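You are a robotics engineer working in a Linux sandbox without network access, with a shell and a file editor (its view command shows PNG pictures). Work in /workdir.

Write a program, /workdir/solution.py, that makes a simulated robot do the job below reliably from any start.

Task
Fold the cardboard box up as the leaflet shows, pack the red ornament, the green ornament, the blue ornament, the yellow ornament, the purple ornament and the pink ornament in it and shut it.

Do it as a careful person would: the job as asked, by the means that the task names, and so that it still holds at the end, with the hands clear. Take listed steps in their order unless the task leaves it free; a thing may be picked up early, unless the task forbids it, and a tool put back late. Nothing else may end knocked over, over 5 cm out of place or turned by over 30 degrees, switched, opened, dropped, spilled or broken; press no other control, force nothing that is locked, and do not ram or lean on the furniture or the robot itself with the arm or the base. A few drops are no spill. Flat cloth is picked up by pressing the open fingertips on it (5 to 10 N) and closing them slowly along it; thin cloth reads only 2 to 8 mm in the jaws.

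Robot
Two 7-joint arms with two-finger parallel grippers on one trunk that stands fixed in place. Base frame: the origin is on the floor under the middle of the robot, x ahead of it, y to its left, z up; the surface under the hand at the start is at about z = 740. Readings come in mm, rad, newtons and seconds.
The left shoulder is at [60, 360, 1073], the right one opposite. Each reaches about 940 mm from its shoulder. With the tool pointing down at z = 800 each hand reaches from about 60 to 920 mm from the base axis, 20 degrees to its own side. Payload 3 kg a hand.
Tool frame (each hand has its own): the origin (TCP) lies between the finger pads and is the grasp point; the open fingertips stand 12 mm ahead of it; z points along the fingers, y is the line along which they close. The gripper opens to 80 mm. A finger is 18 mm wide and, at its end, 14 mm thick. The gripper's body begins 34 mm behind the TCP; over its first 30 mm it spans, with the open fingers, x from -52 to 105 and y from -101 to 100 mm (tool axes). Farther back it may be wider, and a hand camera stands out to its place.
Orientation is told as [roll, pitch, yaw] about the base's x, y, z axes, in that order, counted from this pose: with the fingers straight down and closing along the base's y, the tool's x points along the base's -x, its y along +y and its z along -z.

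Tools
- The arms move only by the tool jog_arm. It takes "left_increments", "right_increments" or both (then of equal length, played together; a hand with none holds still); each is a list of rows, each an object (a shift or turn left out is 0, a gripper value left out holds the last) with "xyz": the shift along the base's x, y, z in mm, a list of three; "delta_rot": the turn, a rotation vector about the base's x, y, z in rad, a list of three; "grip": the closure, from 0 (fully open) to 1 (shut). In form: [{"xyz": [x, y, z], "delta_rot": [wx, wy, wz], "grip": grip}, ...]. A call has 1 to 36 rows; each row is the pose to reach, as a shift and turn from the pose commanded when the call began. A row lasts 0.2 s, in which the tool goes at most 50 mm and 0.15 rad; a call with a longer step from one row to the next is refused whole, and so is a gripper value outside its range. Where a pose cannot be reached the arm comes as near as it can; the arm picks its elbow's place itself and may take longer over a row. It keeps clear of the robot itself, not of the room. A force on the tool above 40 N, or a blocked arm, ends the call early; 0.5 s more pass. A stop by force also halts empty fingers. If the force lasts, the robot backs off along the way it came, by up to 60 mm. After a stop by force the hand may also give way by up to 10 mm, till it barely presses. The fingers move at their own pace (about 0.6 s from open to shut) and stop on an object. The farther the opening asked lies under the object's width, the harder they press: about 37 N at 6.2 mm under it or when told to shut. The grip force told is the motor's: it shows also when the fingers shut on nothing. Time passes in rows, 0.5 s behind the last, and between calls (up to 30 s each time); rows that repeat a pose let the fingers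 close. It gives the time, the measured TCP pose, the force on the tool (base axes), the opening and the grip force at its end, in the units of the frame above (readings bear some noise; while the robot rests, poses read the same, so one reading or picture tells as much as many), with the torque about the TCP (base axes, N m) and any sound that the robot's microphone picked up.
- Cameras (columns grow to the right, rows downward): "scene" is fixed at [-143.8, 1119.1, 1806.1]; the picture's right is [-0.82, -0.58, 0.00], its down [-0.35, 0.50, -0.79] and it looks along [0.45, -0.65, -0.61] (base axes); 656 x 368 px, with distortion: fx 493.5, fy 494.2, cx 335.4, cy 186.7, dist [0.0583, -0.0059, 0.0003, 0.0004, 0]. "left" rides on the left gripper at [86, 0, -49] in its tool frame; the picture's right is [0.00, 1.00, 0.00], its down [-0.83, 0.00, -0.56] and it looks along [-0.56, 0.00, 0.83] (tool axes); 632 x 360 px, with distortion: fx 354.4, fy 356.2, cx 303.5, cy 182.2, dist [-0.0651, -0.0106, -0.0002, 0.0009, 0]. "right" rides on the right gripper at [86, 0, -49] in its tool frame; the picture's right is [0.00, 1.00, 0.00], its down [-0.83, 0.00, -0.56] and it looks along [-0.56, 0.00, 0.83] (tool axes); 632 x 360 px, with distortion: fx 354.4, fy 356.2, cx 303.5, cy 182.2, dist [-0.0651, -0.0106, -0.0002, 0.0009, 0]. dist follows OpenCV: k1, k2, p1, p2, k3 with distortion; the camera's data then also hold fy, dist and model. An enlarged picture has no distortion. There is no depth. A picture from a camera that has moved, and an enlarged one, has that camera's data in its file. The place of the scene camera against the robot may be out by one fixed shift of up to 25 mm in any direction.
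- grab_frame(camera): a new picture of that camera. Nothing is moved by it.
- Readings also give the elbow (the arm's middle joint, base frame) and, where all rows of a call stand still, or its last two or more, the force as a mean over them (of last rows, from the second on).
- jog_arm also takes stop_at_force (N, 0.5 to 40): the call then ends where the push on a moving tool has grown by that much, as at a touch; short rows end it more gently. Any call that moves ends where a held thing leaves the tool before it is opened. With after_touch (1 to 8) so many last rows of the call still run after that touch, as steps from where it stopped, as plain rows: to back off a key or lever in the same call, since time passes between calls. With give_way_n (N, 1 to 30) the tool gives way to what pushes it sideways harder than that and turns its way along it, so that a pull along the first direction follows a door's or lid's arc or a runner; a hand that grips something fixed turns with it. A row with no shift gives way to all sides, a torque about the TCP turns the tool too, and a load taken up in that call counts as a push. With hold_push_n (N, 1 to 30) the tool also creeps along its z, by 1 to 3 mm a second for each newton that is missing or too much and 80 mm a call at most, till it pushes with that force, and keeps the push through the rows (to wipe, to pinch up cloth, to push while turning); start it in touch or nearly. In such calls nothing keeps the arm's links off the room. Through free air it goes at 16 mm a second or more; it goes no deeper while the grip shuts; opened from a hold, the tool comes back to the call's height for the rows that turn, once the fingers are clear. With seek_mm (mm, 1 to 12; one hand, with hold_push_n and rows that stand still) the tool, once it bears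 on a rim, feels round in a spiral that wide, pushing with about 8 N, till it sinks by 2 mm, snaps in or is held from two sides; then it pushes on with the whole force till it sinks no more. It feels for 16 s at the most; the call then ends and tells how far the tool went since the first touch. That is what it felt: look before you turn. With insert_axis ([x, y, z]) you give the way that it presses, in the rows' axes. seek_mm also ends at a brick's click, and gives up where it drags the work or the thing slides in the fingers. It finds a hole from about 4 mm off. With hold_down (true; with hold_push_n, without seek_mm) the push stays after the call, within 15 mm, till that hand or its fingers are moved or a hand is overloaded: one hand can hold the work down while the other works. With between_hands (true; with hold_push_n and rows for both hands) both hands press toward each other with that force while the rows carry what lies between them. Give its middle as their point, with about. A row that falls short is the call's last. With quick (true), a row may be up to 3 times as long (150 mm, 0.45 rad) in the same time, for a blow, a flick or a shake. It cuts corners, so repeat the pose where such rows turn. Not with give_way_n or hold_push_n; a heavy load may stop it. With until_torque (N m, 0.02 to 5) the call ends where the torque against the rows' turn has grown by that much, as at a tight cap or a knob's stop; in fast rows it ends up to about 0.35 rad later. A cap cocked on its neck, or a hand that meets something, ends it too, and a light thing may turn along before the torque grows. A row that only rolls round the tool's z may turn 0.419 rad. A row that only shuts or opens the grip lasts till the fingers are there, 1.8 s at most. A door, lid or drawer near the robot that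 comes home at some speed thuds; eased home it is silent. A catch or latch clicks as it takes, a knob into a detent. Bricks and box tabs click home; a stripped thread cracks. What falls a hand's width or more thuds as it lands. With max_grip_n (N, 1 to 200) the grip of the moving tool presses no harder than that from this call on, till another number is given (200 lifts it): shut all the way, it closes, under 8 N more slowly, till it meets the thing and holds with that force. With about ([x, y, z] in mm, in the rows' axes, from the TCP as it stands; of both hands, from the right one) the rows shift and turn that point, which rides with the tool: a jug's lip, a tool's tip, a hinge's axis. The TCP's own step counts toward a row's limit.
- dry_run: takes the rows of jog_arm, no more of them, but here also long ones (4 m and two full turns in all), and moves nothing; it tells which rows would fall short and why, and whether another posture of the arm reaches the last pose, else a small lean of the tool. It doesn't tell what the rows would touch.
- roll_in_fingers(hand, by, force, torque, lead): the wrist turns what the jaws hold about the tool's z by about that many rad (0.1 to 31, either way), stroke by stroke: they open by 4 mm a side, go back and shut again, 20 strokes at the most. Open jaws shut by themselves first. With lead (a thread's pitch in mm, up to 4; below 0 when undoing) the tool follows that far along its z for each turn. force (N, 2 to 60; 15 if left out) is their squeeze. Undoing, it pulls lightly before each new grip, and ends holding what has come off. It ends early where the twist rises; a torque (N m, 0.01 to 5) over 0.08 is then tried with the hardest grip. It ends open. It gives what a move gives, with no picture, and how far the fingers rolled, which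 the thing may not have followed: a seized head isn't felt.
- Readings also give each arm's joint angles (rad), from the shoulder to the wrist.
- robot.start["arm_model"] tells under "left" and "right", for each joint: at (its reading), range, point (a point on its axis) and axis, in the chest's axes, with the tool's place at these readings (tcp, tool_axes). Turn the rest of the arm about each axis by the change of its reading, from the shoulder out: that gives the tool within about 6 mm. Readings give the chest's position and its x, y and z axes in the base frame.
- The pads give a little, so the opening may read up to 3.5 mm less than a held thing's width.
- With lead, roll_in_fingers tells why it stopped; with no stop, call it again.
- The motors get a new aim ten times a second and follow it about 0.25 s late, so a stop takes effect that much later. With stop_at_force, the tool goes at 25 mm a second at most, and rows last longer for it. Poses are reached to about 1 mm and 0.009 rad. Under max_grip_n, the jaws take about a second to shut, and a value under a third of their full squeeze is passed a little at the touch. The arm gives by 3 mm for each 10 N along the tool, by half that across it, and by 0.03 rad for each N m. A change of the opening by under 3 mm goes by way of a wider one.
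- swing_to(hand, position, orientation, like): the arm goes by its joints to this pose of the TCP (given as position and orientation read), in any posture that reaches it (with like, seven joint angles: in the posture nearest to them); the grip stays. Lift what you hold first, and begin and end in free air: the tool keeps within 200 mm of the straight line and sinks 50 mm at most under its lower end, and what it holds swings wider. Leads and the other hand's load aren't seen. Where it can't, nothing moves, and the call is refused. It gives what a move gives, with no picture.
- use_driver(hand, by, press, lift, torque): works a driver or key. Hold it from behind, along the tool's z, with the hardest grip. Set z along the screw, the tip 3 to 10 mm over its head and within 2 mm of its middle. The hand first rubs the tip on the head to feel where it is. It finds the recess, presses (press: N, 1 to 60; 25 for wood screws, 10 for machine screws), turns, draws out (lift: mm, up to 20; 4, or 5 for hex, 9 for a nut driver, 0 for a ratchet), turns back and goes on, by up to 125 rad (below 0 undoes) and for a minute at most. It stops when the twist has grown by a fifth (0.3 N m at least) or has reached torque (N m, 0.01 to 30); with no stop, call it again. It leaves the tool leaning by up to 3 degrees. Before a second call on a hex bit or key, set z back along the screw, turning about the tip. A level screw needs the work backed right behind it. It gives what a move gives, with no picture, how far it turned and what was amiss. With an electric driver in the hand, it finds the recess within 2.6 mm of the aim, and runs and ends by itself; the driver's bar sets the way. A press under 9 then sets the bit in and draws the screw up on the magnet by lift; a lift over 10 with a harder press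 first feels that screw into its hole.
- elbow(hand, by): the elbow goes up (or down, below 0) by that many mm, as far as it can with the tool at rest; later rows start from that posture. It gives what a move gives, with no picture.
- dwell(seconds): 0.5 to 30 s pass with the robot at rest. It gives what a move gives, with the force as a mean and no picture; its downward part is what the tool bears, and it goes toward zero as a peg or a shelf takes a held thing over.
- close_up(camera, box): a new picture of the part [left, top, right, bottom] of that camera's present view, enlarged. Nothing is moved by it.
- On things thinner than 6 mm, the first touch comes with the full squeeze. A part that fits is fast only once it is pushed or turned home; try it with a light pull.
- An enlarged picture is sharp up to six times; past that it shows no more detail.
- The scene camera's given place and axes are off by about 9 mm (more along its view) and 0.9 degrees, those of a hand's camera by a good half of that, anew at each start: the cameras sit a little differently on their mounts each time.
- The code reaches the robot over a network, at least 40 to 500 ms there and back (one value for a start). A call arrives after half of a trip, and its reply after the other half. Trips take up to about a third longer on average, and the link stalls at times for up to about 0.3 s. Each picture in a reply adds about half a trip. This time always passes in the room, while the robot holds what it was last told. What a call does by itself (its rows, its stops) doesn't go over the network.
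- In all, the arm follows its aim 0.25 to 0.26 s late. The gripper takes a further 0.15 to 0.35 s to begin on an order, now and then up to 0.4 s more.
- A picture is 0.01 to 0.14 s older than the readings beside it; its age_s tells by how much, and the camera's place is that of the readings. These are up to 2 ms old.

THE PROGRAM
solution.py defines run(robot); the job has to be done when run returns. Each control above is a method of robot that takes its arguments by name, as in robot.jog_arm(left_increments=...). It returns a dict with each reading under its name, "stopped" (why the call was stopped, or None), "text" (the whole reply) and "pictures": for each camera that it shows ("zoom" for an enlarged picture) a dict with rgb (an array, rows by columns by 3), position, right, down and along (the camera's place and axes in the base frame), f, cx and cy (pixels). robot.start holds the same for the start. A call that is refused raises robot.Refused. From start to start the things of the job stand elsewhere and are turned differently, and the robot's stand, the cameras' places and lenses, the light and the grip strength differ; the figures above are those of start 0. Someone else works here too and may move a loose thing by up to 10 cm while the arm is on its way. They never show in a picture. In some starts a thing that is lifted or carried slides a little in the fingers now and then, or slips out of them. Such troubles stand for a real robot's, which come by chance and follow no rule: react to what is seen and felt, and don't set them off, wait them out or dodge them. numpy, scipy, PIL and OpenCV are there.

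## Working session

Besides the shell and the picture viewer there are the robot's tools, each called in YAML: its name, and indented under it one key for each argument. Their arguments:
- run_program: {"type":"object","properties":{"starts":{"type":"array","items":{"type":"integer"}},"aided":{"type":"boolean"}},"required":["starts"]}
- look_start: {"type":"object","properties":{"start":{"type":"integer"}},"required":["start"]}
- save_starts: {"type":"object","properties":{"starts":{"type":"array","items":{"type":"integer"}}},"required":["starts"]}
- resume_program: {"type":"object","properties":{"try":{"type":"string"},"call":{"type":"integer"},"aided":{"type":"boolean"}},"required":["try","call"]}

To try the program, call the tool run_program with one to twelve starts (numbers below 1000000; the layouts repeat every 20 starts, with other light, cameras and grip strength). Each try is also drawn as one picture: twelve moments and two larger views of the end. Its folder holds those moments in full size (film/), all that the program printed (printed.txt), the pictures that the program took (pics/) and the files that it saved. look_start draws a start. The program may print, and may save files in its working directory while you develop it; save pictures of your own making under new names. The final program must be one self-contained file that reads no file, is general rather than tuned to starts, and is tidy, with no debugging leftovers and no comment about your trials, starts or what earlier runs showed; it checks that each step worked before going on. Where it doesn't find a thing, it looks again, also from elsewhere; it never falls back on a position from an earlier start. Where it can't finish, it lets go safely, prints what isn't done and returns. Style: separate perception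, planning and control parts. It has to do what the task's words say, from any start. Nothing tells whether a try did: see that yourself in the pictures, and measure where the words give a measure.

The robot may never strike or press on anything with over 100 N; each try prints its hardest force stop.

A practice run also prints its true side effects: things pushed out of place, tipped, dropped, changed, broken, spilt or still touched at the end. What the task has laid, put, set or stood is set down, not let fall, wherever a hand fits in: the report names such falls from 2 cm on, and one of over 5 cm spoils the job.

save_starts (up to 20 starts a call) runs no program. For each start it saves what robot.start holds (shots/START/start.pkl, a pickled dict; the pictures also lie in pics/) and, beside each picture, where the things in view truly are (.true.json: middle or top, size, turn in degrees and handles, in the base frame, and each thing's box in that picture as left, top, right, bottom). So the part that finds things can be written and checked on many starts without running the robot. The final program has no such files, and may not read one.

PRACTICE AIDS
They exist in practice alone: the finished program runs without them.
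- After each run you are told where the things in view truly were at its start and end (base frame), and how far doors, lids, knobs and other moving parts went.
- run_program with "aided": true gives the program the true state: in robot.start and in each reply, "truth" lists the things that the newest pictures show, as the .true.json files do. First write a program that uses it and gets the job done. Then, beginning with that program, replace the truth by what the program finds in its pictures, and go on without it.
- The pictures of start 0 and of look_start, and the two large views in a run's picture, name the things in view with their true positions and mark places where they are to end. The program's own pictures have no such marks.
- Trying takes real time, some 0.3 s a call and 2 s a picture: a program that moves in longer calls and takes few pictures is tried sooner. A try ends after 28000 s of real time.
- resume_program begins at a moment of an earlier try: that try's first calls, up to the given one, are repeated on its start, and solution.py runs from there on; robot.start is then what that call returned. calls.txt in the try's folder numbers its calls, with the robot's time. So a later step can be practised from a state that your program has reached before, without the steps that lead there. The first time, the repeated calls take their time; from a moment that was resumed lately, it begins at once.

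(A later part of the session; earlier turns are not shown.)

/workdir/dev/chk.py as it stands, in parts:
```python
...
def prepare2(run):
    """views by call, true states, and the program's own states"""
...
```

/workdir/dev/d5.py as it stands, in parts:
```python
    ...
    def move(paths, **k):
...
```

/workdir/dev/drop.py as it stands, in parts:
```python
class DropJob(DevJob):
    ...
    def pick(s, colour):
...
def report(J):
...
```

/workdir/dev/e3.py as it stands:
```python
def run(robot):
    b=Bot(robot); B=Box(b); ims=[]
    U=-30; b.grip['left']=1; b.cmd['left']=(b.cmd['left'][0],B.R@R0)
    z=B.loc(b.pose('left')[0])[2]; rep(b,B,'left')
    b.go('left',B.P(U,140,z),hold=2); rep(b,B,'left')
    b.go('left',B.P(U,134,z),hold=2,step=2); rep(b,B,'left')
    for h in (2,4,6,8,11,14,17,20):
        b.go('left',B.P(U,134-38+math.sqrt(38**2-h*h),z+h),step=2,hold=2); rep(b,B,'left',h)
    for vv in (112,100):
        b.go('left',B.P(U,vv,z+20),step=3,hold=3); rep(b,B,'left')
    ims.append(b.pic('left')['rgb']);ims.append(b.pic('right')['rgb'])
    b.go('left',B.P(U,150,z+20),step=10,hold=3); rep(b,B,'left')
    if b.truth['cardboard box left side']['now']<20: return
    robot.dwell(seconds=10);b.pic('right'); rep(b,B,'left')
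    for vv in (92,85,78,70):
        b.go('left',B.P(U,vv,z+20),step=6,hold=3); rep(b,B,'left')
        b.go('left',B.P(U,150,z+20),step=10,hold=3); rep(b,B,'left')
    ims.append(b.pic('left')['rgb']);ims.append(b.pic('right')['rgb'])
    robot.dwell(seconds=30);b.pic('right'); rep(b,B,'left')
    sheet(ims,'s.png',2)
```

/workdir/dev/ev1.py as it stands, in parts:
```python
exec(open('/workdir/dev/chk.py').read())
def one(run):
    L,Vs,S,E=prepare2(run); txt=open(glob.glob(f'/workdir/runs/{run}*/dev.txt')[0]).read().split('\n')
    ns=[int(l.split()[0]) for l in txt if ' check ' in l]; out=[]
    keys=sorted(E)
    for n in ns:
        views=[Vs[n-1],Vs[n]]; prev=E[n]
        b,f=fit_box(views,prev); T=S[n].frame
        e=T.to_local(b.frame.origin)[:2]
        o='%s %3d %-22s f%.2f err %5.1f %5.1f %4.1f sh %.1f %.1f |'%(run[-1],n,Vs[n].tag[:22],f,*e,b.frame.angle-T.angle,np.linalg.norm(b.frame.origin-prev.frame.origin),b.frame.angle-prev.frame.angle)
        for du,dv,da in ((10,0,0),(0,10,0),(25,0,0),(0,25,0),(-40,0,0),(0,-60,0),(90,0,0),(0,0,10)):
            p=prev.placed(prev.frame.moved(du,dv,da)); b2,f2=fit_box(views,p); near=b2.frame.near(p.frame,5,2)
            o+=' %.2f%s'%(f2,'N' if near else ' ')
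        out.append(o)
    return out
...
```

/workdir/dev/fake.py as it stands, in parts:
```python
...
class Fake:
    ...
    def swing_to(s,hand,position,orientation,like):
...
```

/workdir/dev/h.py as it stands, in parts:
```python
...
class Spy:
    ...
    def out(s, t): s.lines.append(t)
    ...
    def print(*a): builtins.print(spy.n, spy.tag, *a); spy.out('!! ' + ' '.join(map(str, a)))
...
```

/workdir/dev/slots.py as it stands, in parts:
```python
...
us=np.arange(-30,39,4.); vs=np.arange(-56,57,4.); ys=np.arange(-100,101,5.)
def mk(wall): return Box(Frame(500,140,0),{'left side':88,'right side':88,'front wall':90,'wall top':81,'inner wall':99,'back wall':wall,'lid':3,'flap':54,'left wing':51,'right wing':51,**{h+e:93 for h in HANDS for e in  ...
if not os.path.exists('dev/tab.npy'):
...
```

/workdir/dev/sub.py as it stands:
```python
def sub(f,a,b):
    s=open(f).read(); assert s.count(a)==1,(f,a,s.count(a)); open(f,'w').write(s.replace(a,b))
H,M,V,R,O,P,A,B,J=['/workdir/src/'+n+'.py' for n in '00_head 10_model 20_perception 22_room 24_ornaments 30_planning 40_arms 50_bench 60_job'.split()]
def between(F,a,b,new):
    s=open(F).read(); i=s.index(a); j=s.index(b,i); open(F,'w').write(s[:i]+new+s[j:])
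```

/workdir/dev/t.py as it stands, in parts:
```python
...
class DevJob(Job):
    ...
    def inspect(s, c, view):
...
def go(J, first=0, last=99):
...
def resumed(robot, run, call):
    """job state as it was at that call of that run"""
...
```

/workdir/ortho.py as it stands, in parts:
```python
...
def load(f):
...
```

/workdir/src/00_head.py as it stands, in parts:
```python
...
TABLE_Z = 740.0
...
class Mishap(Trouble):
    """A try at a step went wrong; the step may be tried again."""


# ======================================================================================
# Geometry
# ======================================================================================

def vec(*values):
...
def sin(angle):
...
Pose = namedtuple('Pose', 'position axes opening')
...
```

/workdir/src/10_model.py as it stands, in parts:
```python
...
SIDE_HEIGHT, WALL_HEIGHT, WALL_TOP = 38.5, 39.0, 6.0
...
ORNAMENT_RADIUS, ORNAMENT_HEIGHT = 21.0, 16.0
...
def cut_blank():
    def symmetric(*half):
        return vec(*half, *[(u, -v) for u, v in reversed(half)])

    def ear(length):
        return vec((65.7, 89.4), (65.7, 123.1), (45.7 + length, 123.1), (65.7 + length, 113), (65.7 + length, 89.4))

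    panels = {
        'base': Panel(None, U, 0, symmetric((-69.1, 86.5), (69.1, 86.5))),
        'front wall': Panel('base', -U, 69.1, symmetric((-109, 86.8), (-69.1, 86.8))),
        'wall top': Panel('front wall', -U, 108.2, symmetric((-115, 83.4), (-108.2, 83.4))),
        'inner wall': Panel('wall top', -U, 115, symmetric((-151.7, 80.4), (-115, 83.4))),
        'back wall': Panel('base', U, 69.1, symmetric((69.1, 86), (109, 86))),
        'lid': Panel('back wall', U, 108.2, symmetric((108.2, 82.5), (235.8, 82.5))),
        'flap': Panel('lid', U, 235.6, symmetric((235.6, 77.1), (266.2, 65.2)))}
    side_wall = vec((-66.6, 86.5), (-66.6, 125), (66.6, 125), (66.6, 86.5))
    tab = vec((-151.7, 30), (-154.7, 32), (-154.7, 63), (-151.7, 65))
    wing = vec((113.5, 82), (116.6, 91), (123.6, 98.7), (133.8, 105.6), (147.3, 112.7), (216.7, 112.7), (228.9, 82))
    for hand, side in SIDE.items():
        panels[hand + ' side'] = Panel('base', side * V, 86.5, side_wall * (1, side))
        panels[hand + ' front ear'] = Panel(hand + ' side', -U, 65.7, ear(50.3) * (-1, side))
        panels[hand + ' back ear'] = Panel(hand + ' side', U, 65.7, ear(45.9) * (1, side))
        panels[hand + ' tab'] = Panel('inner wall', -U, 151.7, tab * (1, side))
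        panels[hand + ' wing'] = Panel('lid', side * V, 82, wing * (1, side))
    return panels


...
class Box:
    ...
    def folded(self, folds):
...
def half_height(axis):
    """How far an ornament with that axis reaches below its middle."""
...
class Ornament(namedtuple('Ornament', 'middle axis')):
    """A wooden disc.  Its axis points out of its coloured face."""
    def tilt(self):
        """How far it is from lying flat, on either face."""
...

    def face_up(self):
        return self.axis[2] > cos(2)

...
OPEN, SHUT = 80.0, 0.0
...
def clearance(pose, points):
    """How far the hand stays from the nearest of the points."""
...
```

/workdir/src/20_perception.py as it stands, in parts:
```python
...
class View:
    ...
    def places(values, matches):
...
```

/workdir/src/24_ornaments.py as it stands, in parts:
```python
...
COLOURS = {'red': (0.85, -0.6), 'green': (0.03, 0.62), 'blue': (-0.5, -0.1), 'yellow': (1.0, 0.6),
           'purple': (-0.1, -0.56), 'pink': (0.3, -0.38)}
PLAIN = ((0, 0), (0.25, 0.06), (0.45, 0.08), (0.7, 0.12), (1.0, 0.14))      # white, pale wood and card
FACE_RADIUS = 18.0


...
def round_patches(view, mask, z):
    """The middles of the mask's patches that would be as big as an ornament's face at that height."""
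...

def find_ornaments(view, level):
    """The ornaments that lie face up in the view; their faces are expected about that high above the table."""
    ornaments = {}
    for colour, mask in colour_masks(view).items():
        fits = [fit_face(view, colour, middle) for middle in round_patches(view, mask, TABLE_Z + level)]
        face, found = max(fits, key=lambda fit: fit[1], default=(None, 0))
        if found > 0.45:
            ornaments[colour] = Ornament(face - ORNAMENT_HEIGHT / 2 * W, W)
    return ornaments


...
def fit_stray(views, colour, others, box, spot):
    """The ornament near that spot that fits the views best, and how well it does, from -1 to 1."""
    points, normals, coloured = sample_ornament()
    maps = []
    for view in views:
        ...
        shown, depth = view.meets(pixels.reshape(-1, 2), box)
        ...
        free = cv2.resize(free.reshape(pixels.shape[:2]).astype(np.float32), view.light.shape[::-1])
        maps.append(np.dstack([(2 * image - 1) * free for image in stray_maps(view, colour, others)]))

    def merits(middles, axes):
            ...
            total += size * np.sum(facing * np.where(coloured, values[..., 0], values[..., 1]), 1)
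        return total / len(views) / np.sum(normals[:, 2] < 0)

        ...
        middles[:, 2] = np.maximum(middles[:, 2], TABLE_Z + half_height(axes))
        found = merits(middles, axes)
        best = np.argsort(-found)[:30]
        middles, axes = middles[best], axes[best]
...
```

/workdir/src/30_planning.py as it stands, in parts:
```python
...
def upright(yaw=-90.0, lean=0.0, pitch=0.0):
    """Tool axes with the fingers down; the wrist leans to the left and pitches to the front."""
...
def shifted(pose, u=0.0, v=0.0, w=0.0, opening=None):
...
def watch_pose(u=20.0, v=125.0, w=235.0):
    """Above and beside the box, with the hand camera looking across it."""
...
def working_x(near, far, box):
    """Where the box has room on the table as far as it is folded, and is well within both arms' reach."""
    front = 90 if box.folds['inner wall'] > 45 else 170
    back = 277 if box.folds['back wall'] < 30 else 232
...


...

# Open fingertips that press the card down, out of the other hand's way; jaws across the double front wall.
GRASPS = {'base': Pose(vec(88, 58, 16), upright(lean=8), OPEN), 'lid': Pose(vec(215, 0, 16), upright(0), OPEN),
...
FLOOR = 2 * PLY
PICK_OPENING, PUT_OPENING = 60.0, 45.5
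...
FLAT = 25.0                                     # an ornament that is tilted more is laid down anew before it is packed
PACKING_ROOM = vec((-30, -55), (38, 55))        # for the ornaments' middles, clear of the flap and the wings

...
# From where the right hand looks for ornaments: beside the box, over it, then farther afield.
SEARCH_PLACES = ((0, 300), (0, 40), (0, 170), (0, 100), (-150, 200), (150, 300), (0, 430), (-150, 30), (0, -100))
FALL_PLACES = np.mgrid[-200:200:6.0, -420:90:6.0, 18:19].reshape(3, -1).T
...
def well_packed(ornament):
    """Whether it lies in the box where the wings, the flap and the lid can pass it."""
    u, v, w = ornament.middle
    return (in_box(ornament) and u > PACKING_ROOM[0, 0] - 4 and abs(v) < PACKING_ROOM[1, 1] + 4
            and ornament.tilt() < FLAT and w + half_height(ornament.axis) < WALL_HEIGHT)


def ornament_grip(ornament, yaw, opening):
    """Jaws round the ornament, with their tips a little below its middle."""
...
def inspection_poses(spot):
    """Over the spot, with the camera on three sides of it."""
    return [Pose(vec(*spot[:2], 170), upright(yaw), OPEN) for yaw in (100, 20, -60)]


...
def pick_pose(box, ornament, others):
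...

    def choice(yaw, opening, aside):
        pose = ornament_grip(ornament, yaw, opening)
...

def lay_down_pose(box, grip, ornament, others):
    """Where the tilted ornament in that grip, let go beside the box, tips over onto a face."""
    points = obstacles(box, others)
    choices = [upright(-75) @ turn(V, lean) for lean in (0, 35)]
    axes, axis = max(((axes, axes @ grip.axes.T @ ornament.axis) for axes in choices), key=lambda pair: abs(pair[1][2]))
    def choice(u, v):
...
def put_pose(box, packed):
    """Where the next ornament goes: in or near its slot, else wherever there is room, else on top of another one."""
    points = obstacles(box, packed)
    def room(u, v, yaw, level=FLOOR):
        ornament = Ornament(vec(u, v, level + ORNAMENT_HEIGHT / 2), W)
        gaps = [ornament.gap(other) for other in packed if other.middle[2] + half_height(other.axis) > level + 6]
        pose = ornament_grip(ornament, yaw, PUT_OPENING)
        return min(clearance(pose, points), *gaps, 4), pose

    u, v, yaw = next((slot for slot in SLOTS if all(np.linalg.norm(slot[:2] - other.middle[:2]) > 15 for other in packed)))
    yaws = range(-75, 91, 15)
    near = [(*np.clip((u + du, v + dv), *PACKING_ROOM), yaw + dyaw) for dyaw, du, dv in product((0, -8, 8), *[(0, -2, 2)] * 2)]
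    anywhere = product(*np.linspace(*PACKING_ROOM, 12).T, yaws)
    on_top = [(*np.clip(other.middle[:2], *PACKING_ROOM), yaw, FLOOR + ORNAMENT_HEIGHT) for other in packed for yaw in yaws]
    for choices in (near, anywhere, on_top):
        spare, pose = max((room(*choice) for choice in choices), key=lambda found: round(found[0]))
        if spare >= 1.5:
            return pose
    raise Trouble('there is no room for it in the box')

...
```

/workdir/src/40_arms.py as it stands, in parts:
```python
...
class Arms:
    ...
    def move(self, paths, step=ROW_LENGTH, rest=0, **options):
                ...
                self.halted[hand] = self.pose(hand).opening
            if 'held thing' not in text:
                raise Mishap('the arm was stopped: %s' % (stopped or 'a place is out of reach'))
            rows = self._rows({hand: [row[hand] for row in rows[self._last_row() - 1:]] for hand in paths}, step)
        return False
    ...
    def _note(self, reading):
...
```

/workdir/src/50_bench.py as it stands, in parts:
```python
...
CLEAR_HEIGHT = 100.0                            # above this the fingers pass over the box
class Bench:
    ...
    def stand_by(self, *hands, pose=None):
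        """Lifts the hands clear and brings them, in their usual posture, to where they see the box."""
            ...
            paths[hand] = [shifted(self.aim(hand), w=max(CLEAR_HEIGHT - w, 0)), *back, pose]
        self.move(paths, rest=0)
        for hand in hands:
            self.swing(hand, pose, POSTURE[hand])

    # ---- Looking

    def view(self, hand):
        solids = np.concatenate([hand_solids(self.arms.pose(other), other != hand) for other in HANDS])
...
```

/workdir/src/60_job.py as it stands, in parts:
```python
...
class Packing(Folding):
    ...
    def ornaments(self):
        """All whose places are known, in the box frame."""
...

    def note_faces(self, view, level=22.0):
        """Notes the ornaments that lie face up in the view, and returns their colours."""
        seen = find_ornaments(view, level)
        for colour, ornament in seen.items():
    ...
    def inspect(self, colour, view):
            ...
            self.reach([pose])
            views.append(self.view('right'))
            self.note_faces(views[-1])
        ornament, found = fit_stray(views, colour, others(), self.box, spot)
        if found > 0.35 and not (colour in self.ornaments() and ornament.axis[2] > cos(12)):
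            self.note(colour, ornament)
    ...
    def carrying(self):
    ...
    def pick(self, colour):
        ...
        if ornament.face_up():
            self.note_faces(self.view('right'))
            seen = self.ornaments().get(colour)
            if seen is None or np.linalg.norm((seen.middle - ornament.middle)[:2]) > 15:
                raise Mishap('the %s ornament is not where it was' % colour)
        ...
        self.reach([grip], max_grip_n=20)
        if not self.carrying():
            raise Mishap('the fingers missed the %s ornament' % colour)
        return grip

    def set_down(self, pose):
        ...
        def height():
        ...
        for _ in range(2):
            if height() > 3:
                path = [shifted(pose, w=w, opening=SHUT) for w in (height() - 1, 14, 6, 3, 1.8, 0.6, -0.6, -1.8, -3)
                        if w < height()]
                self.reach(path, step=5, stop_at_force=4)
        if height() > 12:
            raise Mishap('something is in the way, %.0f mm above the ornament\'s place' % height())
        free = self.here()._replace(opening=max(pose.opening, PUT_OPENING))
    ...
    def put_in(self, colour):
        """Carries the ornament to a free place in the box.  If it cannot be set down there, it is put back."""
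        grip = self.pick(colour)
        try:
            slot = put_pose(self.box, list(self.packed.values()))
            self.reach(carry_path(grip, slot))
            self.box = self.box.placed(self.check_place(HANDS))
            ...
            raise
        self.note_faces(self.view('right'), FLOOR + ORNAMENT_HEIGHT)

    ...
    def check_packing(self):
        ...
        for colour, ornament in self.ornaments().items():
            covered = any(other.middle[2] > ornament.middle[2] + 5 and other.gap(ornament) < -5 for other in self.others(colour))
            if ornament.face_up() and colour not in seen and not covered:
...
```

```bash
cd /workdir && grep -v "^ *[0-9]* orn\|check found\|look lr" runs/086_start22/dev.txt | cut -c1-220; tail -3 runs/086_start22/dev.txt
```

```text
== pack red
dropped red
!! Try 1: the red ornament slipped out of the fingers.
 34 STRAY red at [ -30. -140.    9.] err [0.1 2.  1.1] tilt 179/180 fit 0.70
 54 STRAY red at [ 2. -7. 14.] err [1.3 1.9 3.4] tilt 161/180 fit 0.67
== pack green
dropped green
!! Try 1: the green ornament slipped out of the fingers.
 85 STRAY green at [-25. -71.  24.] err [-0.9  1.1  0.4] tilt 92/92 fit 0.43
lay flat green
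!! Try 2: the fingers met something beside the green ornament.
106 STRAY green at [-23. -73.  23.] err [ 1.1 -0.1 -1.2] tilt 94/92 fit 0.45
lay flat green
!! Try 3: the fingers met something beside the green ornament.
127 STRAY green at [-21. -72.  25.] err [0.1 0.5 0.8] tilt 93/92 fit 0.46
lay flat green
!! Try 4: the fingers met something beside the green ornament.
148 STRAY green at [-19. -72.  24.] err [-0.6  0.2  0. ] tilt 92/92 fit 0.48
lay flat green
165 STRAY green at [ -37. -150.   18.] err [ 0.  -0.1  5.8] tilt 149/169 fit 0.69
lay flat green
182 STRAY green at [ -39. -143.   10.] err [ 0.7 -0.9  1.5] tilt 176/180 fit 0.70
202 STRAY green at [41. 23. 11.] err [ 1.6  0.9 -0.2] tilt 172/180 fit 0.69
== pack blue
dropped blue
!! Try 1: the blue ornament slipped out of the fingers.
233 STRAY blue at [ 22. -54.  23.] err [-0.8  1.6 -0.7] tilt 90/92 fit 0.39
lay flat blue
250 STRAY blue at [  14. -150.   19.] err [0.9 1.  7.4] tilt 141/168 fit 0.71
lay flat blue
267 STRAY blue at [ -10. -137.    9.] err [ 0.8 -0.5  1.1] tilt 179/180 fit 0.69
287 STRAY blue at [ 39. -37.  13.] err [1.2 0.7 1.6] tilt 167/180 fit 0.75
== pack yellow
dropped yellow
!! Try 1: the yellow ornament slipped out of the fingers.
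318 STRAY yellow at [   1. -120.    9.] err [-0.7  0.7  0.8] tilt 1/0 fit 0.49
== pack purple
dropped purple
!! Try 1: the purple ornament slipped out of the fingers.
361 STRAY purple at [  30. -249.   13.] err [ 1.1  0.8 -0.7] tilt 5/0 fit 0.56
== pack pink
dropped pink
!! Try 1: the pink ornament slipped out of the fingers.
404 STRAY pink at [11. -5. 27.] err [0.8 0.5 0.1] tilt 3/0 fit 0.67
== check_packing
!! ALL DONE 1306 s
409 red [ 1 -9 11] t180 gre [40 22 11] t180 blu [ 38 -39  11] t180 yel [ 8 53 11] t0 pur [-30  27  11] t0 pin [10 -6 27] t0
409 orn yel [-0.8  0.4 -0.2] pur [ 0.   1.2 -0.2] pin [  2.    9.4 -16.2]
!! ALL DONE 1306 s
409 red [ 1 -9 11] t180 gre [40 22 11] t180 blu [ 38 -39  11] t180 yel [ 8 53 11] t0 pur [-30  27  11] t0 pin [10 -6 27] t0
```

```bash
cd /workdir && cat > /tmp/e.py <<'E'
exec(open('/workdir/dev/sub.py').read())
between(P,'    def choice(yaw, opening, aside):','def lay_down_pose','''    def choice(yaw, opening, aside, along):
        pose = ornament_grip(ornament, yaw, opening)
        pose = shifted(pose, *raised * pose.axes @ (aside, along, 0))
        play = opening / 2 - ORNAMENT_RADIUS + raised * (4 - abs(along))        # the fingers slide off a raised rim
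        askew = 40 * (pose.axes[:, 1] @ ornament.axis) ** 2
        return min(clearance(pose, points), play, 8) - abs(yaw - 45) / 90 - math.hypot(aside, along) / 5 - askew, pose

    raised = sin(ornament.tilt())
    choices = product(range(-75, 106, 15), (PICK_OPENING, 52, 47), *[(0, -3, 3) if raised else (0,)] * 2)
    return max((choice(*values) for values in choices), key=lambda found: found[0])[1]


''')
sub(O,'''def find_ornaments(view, level):
    """The ornaments that lie face up in the view; their faces are expected about that high above the table."""''','''def find_ornaments(view, levels):
    """The ornaments that lie face up in the view.  Their faces are expected at those levels above the table."""''')
sub(O,"round_patches(view, mask, TABLE_Z + level)]","round_patches(view, mask, TABLE_Z + levels.get(colour, FACE_LEVEL))]")
sub(O,"FACE_RADIUS = 18.0\n","FACE_RADIUS, FACE_LEVEL = 18.0, 21.0\n")
sub(J,"def note_faces(self, view, level=22.0):","def note_faces(self, view):")
sub(J,"seen = find_ornaments(view, level)","seen = find_ornaments(view, {colour: ornament.top() for colour, ornament in self.ornaments().items()})")
s=open(J).read().replace("self.view('right'), FLOOR + ORNAMENT_HEIGHT)","self.view('right'))"); open(J,'w').write(s)
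sub(M,'''    def face_up(self):''','''    def top(self):
        return self.middle[2] + half_height(self.axis)

    def face_up(self):''')
sub(P,"w + half_height(ornament.axis) < WALL_HEIGHT","ornament.top() < WALL_HEIGHT")
sub(P,"    u, v, w = ornament.middle\n","    u, v, _ = ornament.middle\n")
sub(P,"other.middle[2] + half_height(other.axis) > level + 6","other.top() > level + 6")
sub(J,"other.middle[2] > ornament.middle[2] + 5 and","other.top() > ornament.top() + 5 and")
E
python /tmp/e.py && cat > /tmp/c.py <<'E'
exec(open('/workdir/dev/chk.py').read())
import re
def cases(run):
    L,Vs,S,ST=prepare2(run); out=[]
    for l in open(glob.glob(f'/workdir/runs/{run}*/dev.txt')[0]):
        m=re.match(r' *(\d+) STRAY (\w+)',l)
        if m:
            n,c=int(m[1]),m[2]; T={t['name']:t for x in L[:n+1] for t in x[4].get('truth') or []}
            vs=[Vs[k] for k in sorted(Vs) if k<=n][-3:]
            oth=[Ornament(vec(*T[k+' ornament']['centre']),W*(1 if T[k+' ornament']['tilt']<90 else -1)) for k in COLOURS if k!=c and k+' ornament' in T]
            out.append((vs,c,oth,S[n].folded({'front wall':90,'wall top':81,'inner wall':99,'left side':90,'right side':90}),T[c+' ornament']))
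    return out
def test(C,f):
    o=[]
    for vs,c,oth,box,t in C:
        r,m=f(vs,c,oth,box,vec(*t['centre'][:2],758)+vec(4,-5,0)); e=r.middle-t['centre']
        o.append('%d/%d %.1f,%.0f %.2f'%(np.degrees(np.arccos(r.axis[2])),t['tilt'],np.hypot(*e[:2]),e[2],m))
    print(' | '.join(o))
if __name__=='__main__':
    C=cases('086')
    src=open('/workdir/src/24_ornaments.py').read()
    for a,pr in ((2,0),(3,0),(2,0.006),(3,0.006),(2,0.012)):
        s=src.replace("(2 * image - 1)","(%g * image - %g)"%(a,a-1)).replace("np.sum(normals[:, 2] < 0)","np.sum(normals[:, 2] < 0) - %g * (middles[:, 2] - TABLE_Z - 8)"%pr)
        exec(s); print(a,pr); test(C,fit_stray)
E
timeout 500 python /tmp/c.py
```

```text
2 0
175/180 2.0,1 0.71 | 160/180 2.1,4 0.68 | 92/92 1.1,-1 0.40 | 93/92 0.7,-2 0.43 | 92/92 0.2,-1 0.44 | 93/92 0.2,-1 0.46 | 143/169 1.3,7 0.70 | 173/180 1.7,3 0.70 | 171/180 1.9,0 0.70 | 88/92 1.4,-2 0.39 | 149/168 1.3,6 0.72 | 179/180 0.6,0 0.71 | 172/180 1.2,-0 0.75 | 2/0 0.7,1 0.49 | 1/0 1.1,-0 0.57 | 6/0 1.6,0 0.66
3 0
178/180 0.6,1 0.54 | 136/180 1.8,9 0.51 | 92/92 1.0,-2 0.28 | 91/92 0.9,-2 0.33 | 90/92 0.6,-0 0.31 | 93/92 0.2,-1 0.35 | 135/169 1.2,8 0.56 | 170/180 1.1,4 0.52 | 135/180 1.4,10 0.55 | 89/92 1.3,-2 0.26 | 140/168 1.3,7 0.58 | 178/180 0.9,1 0.54 | 159/180 2.2,4 0.59 | 1/0 1.2,1 0.30 | 5/0 1.5,-1 0.42 | 8/0 2.0,-1 0.50
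2 0.006
177/180 1.5,1 0.70 | 170/180 2.9,0 0.65 | 91/92 0.6,-3 0.32 | 93/92 1.1,-2 0.35 | 91/92 0.5,-1 0.35 | 91/92 0.2,-2 0.37 | 176/169 0.8,-3 0.69 | 178/180 1.1,1 0.70 | 175/180 1.4,-2 0.69 | 89/92 0.9,-3 0.31 | 172/168 0.9,-1 0.70 | 179/180 0.9,0 0.70 | 174/180 1.0,-1 0.74 | 0/0 1.1,0 0.49 | 1/0 1.0,-2 0.53 | 8/0 2.0,-1 0.55
3 0.006
176/180 0.5,1 0.53 | 173/180 0.9,-1 0.46 | 93/92 0.8,-1 0.19 | 91/92 0.6,-2 0.25 | 91/92 0.4,0 0.23 | 93/92 0.8,-2 0.26 | 176/169 0.5,-3 0.52 | 176/180 0.7,1 0.53 | 168/180 1.4,1 0.51 | 89/92 0.9,-3 0.17 | 169/168 0.9,-0 0.53 | 177/180 0.5,1 0.54 | 177/180 1.1,-1 0.59 | 2/0 0.8,1 0.30 | 5/0 1.8,-2 0.38 | 5/0 1.4,-0 0.39
2 0.012
177/180 2.2,1 0.69 | 174/180 0.7,-1 0.65 | 91/92 0.9,-3 0.24 | 90/92 0.7,-3 0.27 | 92/92 0.4,-0 0.25 | 92/92 0.6,-1 0.28 | 178/169 0.6,-3 0.68 | 178/180 1.8,1 0.69 | 178/180 1.3,-3 0.68 | 89/92 1.3,-2 0.24 | 174/168 1.6,-2 0.69 | 179/180 0.6,1 0.70 | 176/180 1.6,-2 0.73 | 2/0 1.0,1 0.47 | 9/0 2.1,-2 0.50 | 9/0 2.0,-2 0.44
```

```bash
cd /workdir && cat > /tmp/e.py <<'E'
exec(open('/workdir/dev/sub.py').read())
sub(O,"        found = merits(middles, axes)\n","        found = merits(middles, axes) - (middles[:, 2] - TABLE_Z) / 220        # in doubt, it lies low\n")
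sub(O,"and how well it does, from -1 to 1.","and how well it does (1 at most).")
sub(J,"found > 0.35 and","found > 0.18 and")
sub(P,"""    return [Pose(vec(*spot[:2], 170), upright(yaw), OPEN) for yaw in (100, 20, -60)]
""","""    places = {yaw: vec(*spot[:2], 165) + 40 * upright(yaw)[:, 0] for yaw in (100, 20, -60)}
    return [Pose(vec(u, min(v, 70), w), upright(yaw), OPEN) for yaw, (u, v, w) in places.items()]
""")
E
python /tmp/e.py; cat > dev/d4.py <<'E'
def main(robot):
    J = resumed(robot, '077_start22', 263); J.__class__ = DropJob
    J.drops = {'red': [(-25, -80, 67, 0)], 'green': [(15, -30, 67, 0)], 'blue': [(0, -88, 67, 0)], 'yellow': [(28, -255, 49, 0)], 'purple': [(20, -20, 67, 1)], 'pink': [(-10, 10, 67, 0)]}
    go(J, 15, 22); report(J); go(J, 22)
E
./mk2 dev/t.py dev/drop.py dev/d4.py
```

```text
(no output)
```

resume_program:
  try: "077_start22"
  call: 263
  aided: true

```text
start 22: the program ran to its end; ended at 824 s after 166 calls; force stops 0; side effects: red ornament was let fall 4 cm into its place; green ornament was let fall 3 cm into its place; picture: runs/087_start22/film.png
truly, at the start (base frame, mm): cardboard box middle [386.0, 134.0, 741.0], turned -72.0 degrees; red ornament middle [334.0, -52.0, 754.0], turned -90.0 degrees; cardboard box inside top [388.0, 135.0, 743.0], turned -72.0 degrees; green ornament middle [334.0, -128.0, 754.0], turned -73.0 degrees; blue ornament middle [410.0, -52.0, 754.0], turned -56.0 degrees; yellow ornament middle [410.0, -128.0, 754.0], turned -39.0 degrees; purple ornament middle [486.0, -52.0, 754.0], turned -22.0 degrees; pink ornament middle [486.0, -128.0, 754.0], turned -5.0 degrees; folded red t-shirt middle [613.0, -272.0, 770.0], turned -89.0 degrees; cardboard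 box lid flap middle [625.0, 211.0, 741.0], turned to 0.0 degrees (shut 90.0, open 0.0); box leaflet middle [776.0, 75.0, 873.0], turned -94.0 degrees; blue t-shirt middle [377.0, -310.0, 766.0]; folded red t-shirt middle [607.0, -268.0, 750.0], turned -91.0 degrees; cardboard box lid middle [550.0, 187.0, 741.0], turned to 0.0 degrees (shut 90.0, open 0.0); grey tray middle [368.0, -310.0, 760.0], turned 90.0 degrees; drying board middle [410.0, -90.0, 743.0], turned -90.0 degrees
truly, at the end (base frame, mm): cardboard box middle [444.0, 146.0, 741.0], turned -90.0 degrees; red ornament middle [418.0, 107.0, 751.0], turned 134.0 degrees; cardboard box inside top [446.0, 146.0, 743.0], turned -90.0 degrees; green ornament middle [461.0, 118.0, 751.0], turned -118.0 degrees; blue ornament middle [415.0, 171.0, 751.0], turned 26.0 degrees; yellow ornament middle [438.0, 8.0, 748.0], turned 101.0 degrees; purple ornament middle [486.0, -52.0, 754.0], turned -22.0 degrees; pink ornament middle [486.0, -128.0, 754.0], turned -6.0 degrees; cardboard box right lid wing middle [581.0, 55.0, 823.0], turned to 51.6 degrees (shut 90.0, open 0.0); cardboard box right side middle [444.0, 60.0, 761.0], turned to 91.5 degrees (shut 90.0, open 0.0); cardboard box right back ear middle [507.0, 82.0, 760.0], turned to 96.3 degrees (shut 90.0, open 0.0); drying board middle [410.0, -90.0, 743.0], turned -90.0 degrees; cardboard box wall top middle [378.0, 146.0, 781.0], turned to 81.6 degrees (shut 90.0, open 0.0); cardboard box left lid wing middle [582.0, 237.0, 823.0], turned to 51.2 degrees (shut 90.0, open 0.0); cardboard box lid flap middle [631.0, 145.0, 873.0], turned to 54.6 degrees (shut 90.0, open 0.0); cardboard box lid middle [587.0, 145.0, 813.0], turned to 0.5 degrees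 (shut 90.0, open 0.0)
truly, parts that move: cardboard box lid flap turns from 90 (shut) to 0 (open) degrees: 0 at the start, 0 to 54.6 on the way, 54.6 at the end; cardboard box lid turns from 90 (shut) to 0 (open) degrees: 0 at the start, 0 to 0.5 on the way, 0.5 at the end; cardboard box left lid wing turns from 90 (shut) to 0 (open) degrees: 51.2 at the start, 51.2 to 51.2 on the way, 51.2 at the end; cardboard box right lid wing turns from 90 (shut) to 0 (open) degrees: 51.6 at the start, 51.6 to 51.6 on the way, 51.6 at the end; cardboard box left back ear turns from 90 (shut) to 0 (open) degrees: 95.1 at the start, 95.1 to 95.1 on the way, 95.1 at the end; cardboard box right back ear turns from 90 (shut) to 0 (open) degrees: 96.3 at the start, 96.3 to 96.3 on the way, 96.3 at the end; cardboard box left side turns from 90 (shut) to 0 (open) degrees: 90.8 at the start, 90.8 to 90.8 on the way, 90.8 at the end; cardboard box right side turns from 90 (shut) to 0 (open) degrees: 91.5 at the start, 91.5 to 91.5 on the way, 91.5 at the end
16 pack red Try 1: the red ornament slipped out of the fingers.
47 pack green Try 1: the green ornament slipped out of the fingers.
78 pack blue Try 1: the blue ornament slipped out of the fingers.
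129 pack yellow Try 1: the yellow ornament slipped out of the fingers.
156 pack yellow Try 2: the arm was stopped: a place is out of reach.
159 pack yellow Try 3: the arm was stopped: a place is out of reach.
162 pack yellow Try 4: the arm was stopped: a place is out of reach.
165 pack yellow Try 5: the arm was stopped: a place is out of reach.
165 pack yellow TROUBLE it went wrong 5 times
166 pack yellow TROUBLE the arm was stopped: a place is out of reach
```

```bash
cd /workdir && grep -v "^ *[0-9]* orn\|check found\|look lr  found" runs/087_start22/dev.txt | cut -c1-200
```

```text
== pack red
dropped red
!! Try 1: the red ornament slipped out of the fingers.
 34 STRAY red at [-26. -40.  11.] err [-0.   0.  -0.4] tilt 173/180 fit 0.66
== pack green
dropped green
!! Try 1: the green ornament slipped out of the fingers.
 65 STRAY green at [ 16. -28.  11.] err [-0.6  0.4 -0.4] tilt 1/0 fit 0.42
== pack blue
dropped blue
!! Try 1: the blue ornament slipped out of the fingers.
 96 STRAY blue at [   1. -133.   10.] err [0.6 0.2 2. ] tilt 175/180 fit 0.64
116 STRAY blue at [-31.  27.  13.] err [-0.9  1.7  2.1] tilt 165/180 fit 0.65
== pack yellow
dropped yellow
!! Try 1: the yellow ornament slipped out of the fingers.
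147 STRAY yellow at [  20. -246.   22.] err [-0.   0.8 -1. ] tilt 30/27 fit 0.48
lay flat yellow
  # 156 right hand out of reach, approached as far as the arm can: row 4 (row 4: joint 7 at its end (1 is at the shoulder); short by 10.0 mm and 0.157 rad)
!! Try 2: the arm was stopped: a place is out of reach.
  # 159 right hand out of reach, approached as far as the arm can: row 2 (row 2: joint 2, 7 at its end (1 is at the shoulder); short by 10.0 mm and 0.14 rad)
!! Try 3: the arm was stopped: a place is out of reach.
  # 162 right hand out of reach, approached as far as the arm can: row 2 (row 2: joint 2, 7 at its end (1 is at the shoulder); short by 8.0 mm and 0.14 rad)
!! Try 4: the arm was stopped: a place is out of reach.
  # 165 right hand out of reach, approached as far as the arm can: row 2 (row 2: joint 7 at its end (1 is at the shoulder); short by 6.0 mm and 0.122 rad)
!! Try 5: the arm was stopped: a place is out of reach.
!! TROUBLE it went wrong 5 times
  # 166 right hand out of reach, approached as far as the arm can: row 2 (row 2: joint 2, 7 at its end (1 is at the shoulder); short by 6.0 mm and 0.14 rad)
!! TROUBLE the arm was stopped: a place is out of reach
```

```bash
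cd /workdir && cat > /tmp/q.py <<'E'
exec(open('/workdir/dev/chk.py').read())
L=load('087')
for n,tag,name,kw,d in L[146:158]:
    if name!='grab_frame': print(n,name,np.round(d['right_position']),np.round(np.degrees(d['right_orientation'])),np.round(d['right_joint angles'],2))
print([j['range'] for j in L[0][4]['arm_model']['right']['joints']] if 'arm_model' in L[0][4] else '')
E
timeout 100 python /tmp/q.py; cat > /tmp/e.py <<'E'
exec(open('/workdir/dev/sub.py').read())
sub(P,"product(range(-75, 106, 15), (PICK_OPENING, 52, 47)","product(YAWS, (PICK_OPENING, 52, 47)")
sub(P,"    yaws = range(-75, 91, 15)\n","")
s=open(P).read().replace(".T, yaws)",".T, YAWS)").replace("for yaw in yaws]","for yaw in YAWS]").replace("upright(-75)","upright(YAWS[0])").replace("for yaw in (100, 20, -60)}","for yaw in (95, 20, -60)}")
s=s.replace("PACKING_ROOM = vec(","YAWS = range(-75, 91, 15)                       # less than half a turn in all, so that the wrist never winds up\nPACKING_ROOM = vec(")
open(P,'w').write(s)
sub(J,"upright(-75)","upright(YAWS[0])")
sub(H,'''    """A try at a step went wrong; the step may be tried again."""
''','''    """A try at a step went wrong; the step may be tried again."""


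class OutOfReach(Mishap):
    """An arm cannot follow its path in its present posture."""
''')
sub(A,"""            if 'held thing' not in text:
                raise Mishap('the arm was stopped: %s' % (stopped or 'a place is out of reach'))
""","""            if not stopped:
                raise OutOfReach('a place is out of reach')
            if 'held thing' not in text:
                raise Mishap('the arm was stopped: %s' % stopped)
""")
sub(B,"""        self.move(paths, rest=0)
        for hand in hands:
""","""        try:
            self.move(paths, rest=0)
        except OutOfReach:
            if any(self.pose(hand).position[2] < CLEAR_HEIGHT - 10 for hand in hands):
                raise
        for hand in hands:
""")
E
python /tmp/e.py; grep -h "held thing" runs/*/dev.txt | head -3; grep -l "held thing" runs/*/log.pkl | head -3
```

```text
146 jog_arm [445. -59. 904.] [  0.   0. -60.] [ 0.35  0.1   0.31  2.43 -0.05  0.61  1.76]
148 jog_arm [464. -98. 814.] [ -0.  -0. 105.] [-0.08  0.39  0.58  2.43 -0.51  0.43 -0.88]
149 jog_arm [465. -98. 803.] [ -0.  -0. 105.] [-0.05  0.42  0.55  2.42 -0.55  0.41 -0.86]
150 jog_arm [464. -97. 770.] [ -0.  -0. 105.] [ 0.03  0.51  0.45  2.39 -0.64  0.36 -0.78]
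151 jog_arm [464. -97. 770.] [ -0.  -0. 105.] [ 0.03  0.51  0.45  2.39 -0.64  0.36 -0.78]
152 jog_arm [442.   6. 815.] [ -0.   0. -76.] [-0.31  0.8   1.04  2.2  -1.05  0.79 -3.51]
153 jog_arm [443.   4. 765.] [ -0.   0. -76.] [-0.23  0.88  0.92  2.16 -1.16  0.73 -3.46]
154 jog_arm [443.   4. 765.] [ -0.   0. -76.] [-0.23  0.88  0.92  2.16 -1.16  0.73 -3.46]
155 jog_arm [443.   3. 812.] [  0.   0. -76.] [-0.31  0.79  1.02  2.21 -1.05  0.78 -3.52]
156 jog_arm [444. -10. 848.] [  0.   0. -61.] [-0.64  1.52  1.51  2.22 -1.57  1.49 -3.65]
157 jog_arm [444. -10. 848.] [  0.   0. -61.] [-0.64  1.52  1.51  2.21 -1.57  1.49 -3.65]

  # 100 stopped in row 5 (right hand): the held thing left the tool; the commanded pose is now the measured one
  # 101 stopped in row 1 (right hand): the held thing left the tool; the commanded pose is now the measured one
  # 102 stopped in row 1 (right hand): the held thing left the tool; the commanded pose is now the measured one
runs/067_start1/log.pkl
runs/067_start7/log.pkl
runs/070_start3/log.pkl
```

```bash
cd /workdir && ./mk2 dev/t.py dev/drop.py dev/d4.py
```

```text
(no output)
```

resume_program:
  try: "077_start22"
  call: 263
  aided: true

```text
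start 22: the program crashed; ended at 1046 s after 271 calls; force stops 0; side effects: red ornament was let fall 4 cm into its place; green ornament was let fall 3 cm into its place; picture: runs/088_start22/film.png
truly, at the start (base frame, mm): cardboard box middle [386.0, 134.0, 741.0], turned -72.0 degrees; red ornament middle [334.0, -52.0, 754.0], turned -90.0 degrees; cardboard box inside top [388.0, 135.0, 743.0], turned -72.0 degrees; green ornament middle [334.0, -128.0, 754.0], turned -73.0 degrees; blue ornament middle [410.0, -52.0, 754.0], turned -56.0 degrees; yellow ornament middle [410.0, -128.0, 754.0], turned -39.0 degrees; purple ornament middle [486.0, -52.0, 754.0], turned -22.0 degrees; pink ornament middle [486.0, -128.0, 754.0], turned -5.0 degrees; folded red t-shirt middle [613.0, -272.0, 770.0], turned -89.0 degrees; cardboard box lid flap middle [625.0, 211.0, 741.0], turned to 0.0 degrees (shut 90.0, open 0.0); box leaflet middle [776.0, 75.0, 873.0], turned -94.0 degrees; blue t-shirt middle [377.0, -310.0, 766.0]; folded red t-shirt middle [607.0, -268.0, 750.0], turned -91.0 degrees; cardboard box lid middle [550.0, 187.0, 741.0], turned to 0.0 degrees (shut 90.0, open 0.0); grey tray middle [368.0, -310.0, 760.0], turned 90.0 degrees; drying board middle [410.0, -90.0, 743.0], turned -90.0 degrees
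truly, at the end (base frame, mm): cardboard box middle [444.0, 148.0, 741.0], turned -91.0 degrees; red ornament middle [417.0, 110.0, 751.0], turned 135.0 degrees; cardboard box inside top [446.0, 147.0, 743.0], turned -91.0 degrees; green ornament middle [461.0, 118.0, 751.0], turned -118.0 degrees; blue ornament middle [413.0, 183.0, 751.0], turned 54.0 degrees; yellow ornament middle [450.0, 165.0, 751.0], turned 154.0 degrees; purple ornament middle [417.0, 111.0, 767.0], turned -25.0 degrees; pink ornament middle [486.0, -128.0, 754.0], turned -5.0 degrees; cardboard box left side middle [445.0, 234.0, 761.0], turned to 90.6 degrees (shut 90.0, open 0.0); cardboard box left lid wing middle [582.0, 237.0, 823.0], turned to 51.2 degrees (shut 90.0, open 0.0); cardboard box wall top middle [378.0, 148.0, 781.0], turned to 81.6 degrees (shut 90.0, open 0.0); cardboard box left back ear middle [509.0, 211.0, 761.0], turned to 95.1 degrees (shut 90.0, open 0.0); cardboard box inner wall middle [382.0, 148.0, 762.0], turned to 97.2 degrees (shut 90.0, open 0.0); cardboard box front wall middle [375.0, 148.0, 761.0], turned to 89.3 degrees (shut 90.0, open 0.0); cardboard box lid middle [587.0, 146.0, 813.0], turned to 0.4 degrees (shut 90.0, open 0.0); cardboard box back wall middle [528.0, 147.0, 755.0], turned to 43.8 degrees (shut 90.0, open 0.0)
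truly, parts that move: cardboard box lid flap turns from 90 (shut) to 0 (open) degrees: 0 at the start, 0 to 54.6 on the way, 54.6 at the end; cardboard box lid turns from 90 (shut) to 0 (open) degrees: 0 at the start, 0 to 0.5 on the way, 0.4 at the end; cardboard box left lid wing turns from 90 (shut) to 0 (open) degrees: 51.2 at the start, 51.2 to 51.2 on the way, 51.2 at the end; cardboard box right lid wing turns from 90 (shut) to 0 (open) degrees: 51.6 at the start, 51.6 to 51.6 on the way, 51.6 at the end; cardboard box left back ear turns from 90 (shut) to 0 (open) degrees: 95.1 at the start, 95.1 to 95.1 on the way, 95.1 at the end; cardboard box right back ear turns from 90 (shut) to 0 (open) degrees: 96.3 at the start, 96.3 to 96.3 on the way, 96.3 at the end; cardboard box left side turns from 90 (shut) to 0 (open) degrees: 90.8 at the start, 90.6 to 90.8 on the way, 90.6 at the end; cardboard box right side turns from 90 (shut) to 0 (open) degrees: 91.5 at the start, 91.5 to 91.5 on the way, 91.5 at the end
nament slipped out of the fingers.
47 pack green Try 1: the green ornament slipped out of the fingers.
78 pack blue Try 1: the blue ornament slipped out of the fingers.
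129 pack yellow Try 1: the yellow ornament slipped out of the fingers.
180 pack purple Try 1: the purple ornament slipped out of the fingers.
271 pack purple   # REFUSED 271 swing_to it found no way there; nothing moved
Traceback (most recent call last):
  File "solution.py", line 2063, in run
    try: main(spy)
         ~~~~^^^^^
  File "solution.py", line 2151, in main
    go(J, 15, 22); report(J); go(J, 22)
    ~~^^^^^^^^^^^
  File "solution.py", line 2108, in go
    for task, step, folds in J.steps()[first:last]: J.attempt(step, folds)
                                                    ~~~~~~~~~^^^^^^^^^^^^^
  File "solution.py", line 2105, in attempt
    return super().attempt(step, folds, **k)
           ~~~~~~~~~~~~~~~^^^^^^^^^^^^^^^^^^
  File "solution.py", line 2002, in attempt
    return step()
  File "solution.py", line 1894, in pack
    ornament = self.find(colour)
  File "solution.py", line 1810, in find
    self.stand_by('right', pose=watch_pose(u, v, 200))
    ~~~~~~~~~~~~~^^^^^^^^^^^^^^^^^^^^^^^^^^^^^^^^^^^^^
  File "solution.py", line 1435, in stand_by
    self.swing(hand, pose, POSTURE[hand])
    ~~~~~~~~~~^^^^^^^^^^^^^^^^^^^^^^^^^^^
  File "solution.py", line 1405, in swing
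    self.arms.swing(hand, self.box.frame.path(mirrored(hand, [pose]))[0], posture)
    ~~~~~~~~~~~~~~~^^^^^^^^^^^^^^^^^^^^^^^^^^^^^^^^^^^^^^^^^^^^^^^^^^^^^^^^^^^^^^^
  File "solution.py", line 1330, in swing
    self._note(self.robot.swing_to(hand=hand, position=pose.position.tolist(),
               ~~~~~~~~~~~~~~~~~~~^^^^^^^^^^^^^^^^^^^^^^^^^^^^^^^^^^^^^^^^^^^^
  File "solution.py", line 2043, in call
    try: r = getattr(s.r, name)(**kw)
             ~~~~~~~~~~~~~~~~~~^^^^^^
Refused: it found no way there; nothing moved
```

```bash
cd /workdir && grep -v "^ *[0-9]* orn\|check found\|look lr  found" runs/088_start22/dev.txt | cut -c1-200
```

```text
== pack red
dropped red
!! Try 1: the red ornament slipped out of the fingers.
 34 STRAY red at [-27. -36.  11.] err [-0.2  0.5 -0.2] tilt 173/180 fit 0.67
== pack green
dropped green
!! Try 1: the green ornament slipped out of the fingers.
 65 STRAY green at [ 16. -28.  10.] err [-0.6 -0.3 -0.6] tilt 1/0 fit 0.40
== pack blue
dropped blue
!! Try 1: the blue ornament slipped out of the fingers.
 96 STRAY blue at [   7. -127.    9.] err [0.1 2.6 1.1] tilt 177/180 fit 0.63
116 STRAY blue at [-33.  38.  12.] err [-0.3  1.6  0.6] tilt 170/180 fit 0.60
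== pack yellow
dropped yellow
!! Try 1: the yellow ornament slipped out of the fingers.
147 STRAY yellow at [ -44. -200.   16.] err [0.8 2.5 1.9] tilt 156/180 fit 0.76
167 STRAY yellow at [ 5. 20. 14.] err [-0.8  2.2  2.6] tilt 163/180 fit 0.65
== pack purple
dropped purple
!! Try 1: the purple ornament slipped out of the fingers.
198 STRAY purple at [   9. -138.    9.] err [1.1 1.5 1.4] tilt 176/180 fit 0.60
218 STRAY purple at [-21. -34.  22.] err [ 6.7  2.2 -5. ] tilt 81/180 fit -0.13
227 STRAY purple at [-22. -34.  22.] err [ 5.4  2.6 -4.9] tilt 83/180 fit -0.13
236 STRAY purple at [-29. -33.  23.] err [-1.2  3.1 -3.5] tilt 119/180 fit -0.13
245 STRAY purple at [-23. -34.  23.] err [ 5.3  2.4 -4.2] tilt 82/180 fit -0.13
254 STRAY purple at [-29. -33.  22.] err [-1.3  3.2 -4.7] tilt 118/180 fit -0.12
269 STRAY purple at [-29. -33.  22.] err [-1.   3.9 -4.7] tilt 117/180 fit -0.12
  # 270 right hand out of reach, approached as far as the arm can: row 17 (row 17: the arm would meet the other arm; short by 6.0 mm and 0.175 rad)
!!   # REFUSED 271 swing_to it found no way there; nothing moved
```

```bash
cd /workdir && cat > /tmp/e.py <<'E'
exec(open('/workdir/dev/sub.py').read())
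sub(J,"            if height() > 3:\n","            if height() > 3 and self.carrying():\n")
sub(J,"        if height() > 12:\n","""        if not self.carrying():
            raise Mishap('the ornament slipped out of the fingers')
        if height() > 12:
""")
sub(J,"""            if not self.carrying():
                raise Mishap('the %s ornament slipped out of the fingers' % colour)
""","")
sub(J,"""        grip = self.pick(colour)
        try:
            slot = put_pose(self.box, list(self.packed.values()))
""","""        face_down = self.ornaments()[colour].axis[2] < 0
        grip = self.pick(colour)
        try:
            slot, place = put_pose(self.box, list(self.packed.values()))
""")
sub(J,"""            raise
        self.note_faces(self.view('right'))
""","""            raise
        if face_down:
            self.packed[colour] = Ornament(place, -W)
        self.note_faces(self.view('right'))
""")
sub(P,"*gaps, 4), pose\n","*gaps, 4), pose, ornament.middle\n")
sub(P,"        spare, pose = max((room","        spare, pose, place = max((room")
sub(P,"""        if spare >= 1.5:
            return pose
""","""        if spare >= 1.5:
            return pose, place
""")
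sub(P,'''"""Where the next ornament goes: in or near its slot, else wherever there is room, else on top of another one."""''','''"""The grip and the place for the next ornament: near its slot, else wherever there is room, else on another one."""''')
sub(P,", (-150, 30), (0, -100))",", (-150, 60))")
sub(A,"""        self._note(self.robot.swing_to(hand=hand, position=pose.position.tolist(),
                                       orientation=orientation.tolist(), like=list(posture)))
""","""        try:
            self._note(self.robot.swing_to(hand=hand, position=pose.position.tolist(),
                                           orientation=orientation.tolist(), like=list(posture)))
        except self.robot.Refused:
            raise OutOfReach('the %s arm finds no way to its place' % hand)
""")
sub(J,"""                self.stand_by('right', pose=watch_pose(u, v, 200))
                view = self.view('right')
                self.note_faces(view)
                if colour in self.handled:
                    self.inspect(colour, view)
""","""                with suppress(OutOfReach):
                    self.stand_by('right', pose=watch_pose(u, v, 200))
                    view = self.view('right')
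                    self.note_faces(view)
                    if colour in self.handled:
                        self.inspect(colour, view)
""")
E
python /tmp/e.py; cat > dev/d4.py <<'E'
def main(robot):
    J = resumed(robot, '077_start22', 263); J.__class__ = DropJob
    J.drops = {'red': [(25, -72, 67, 0)], 'green': [(25, -260, 49, 0)], 'blue': [(-25, -80, 67, 0)], 'yellow': [(20, -5, 67, 0)], 'purple': [(0, 0, 67, 1)], 'pink': [(-10, 10, 67, 0)]}
    go(J, 15, 22); report(J); go(J, 22)
E
./mk2 dev/t.py dev/drop.py dev/d4.py
```

```text
(no output)
```

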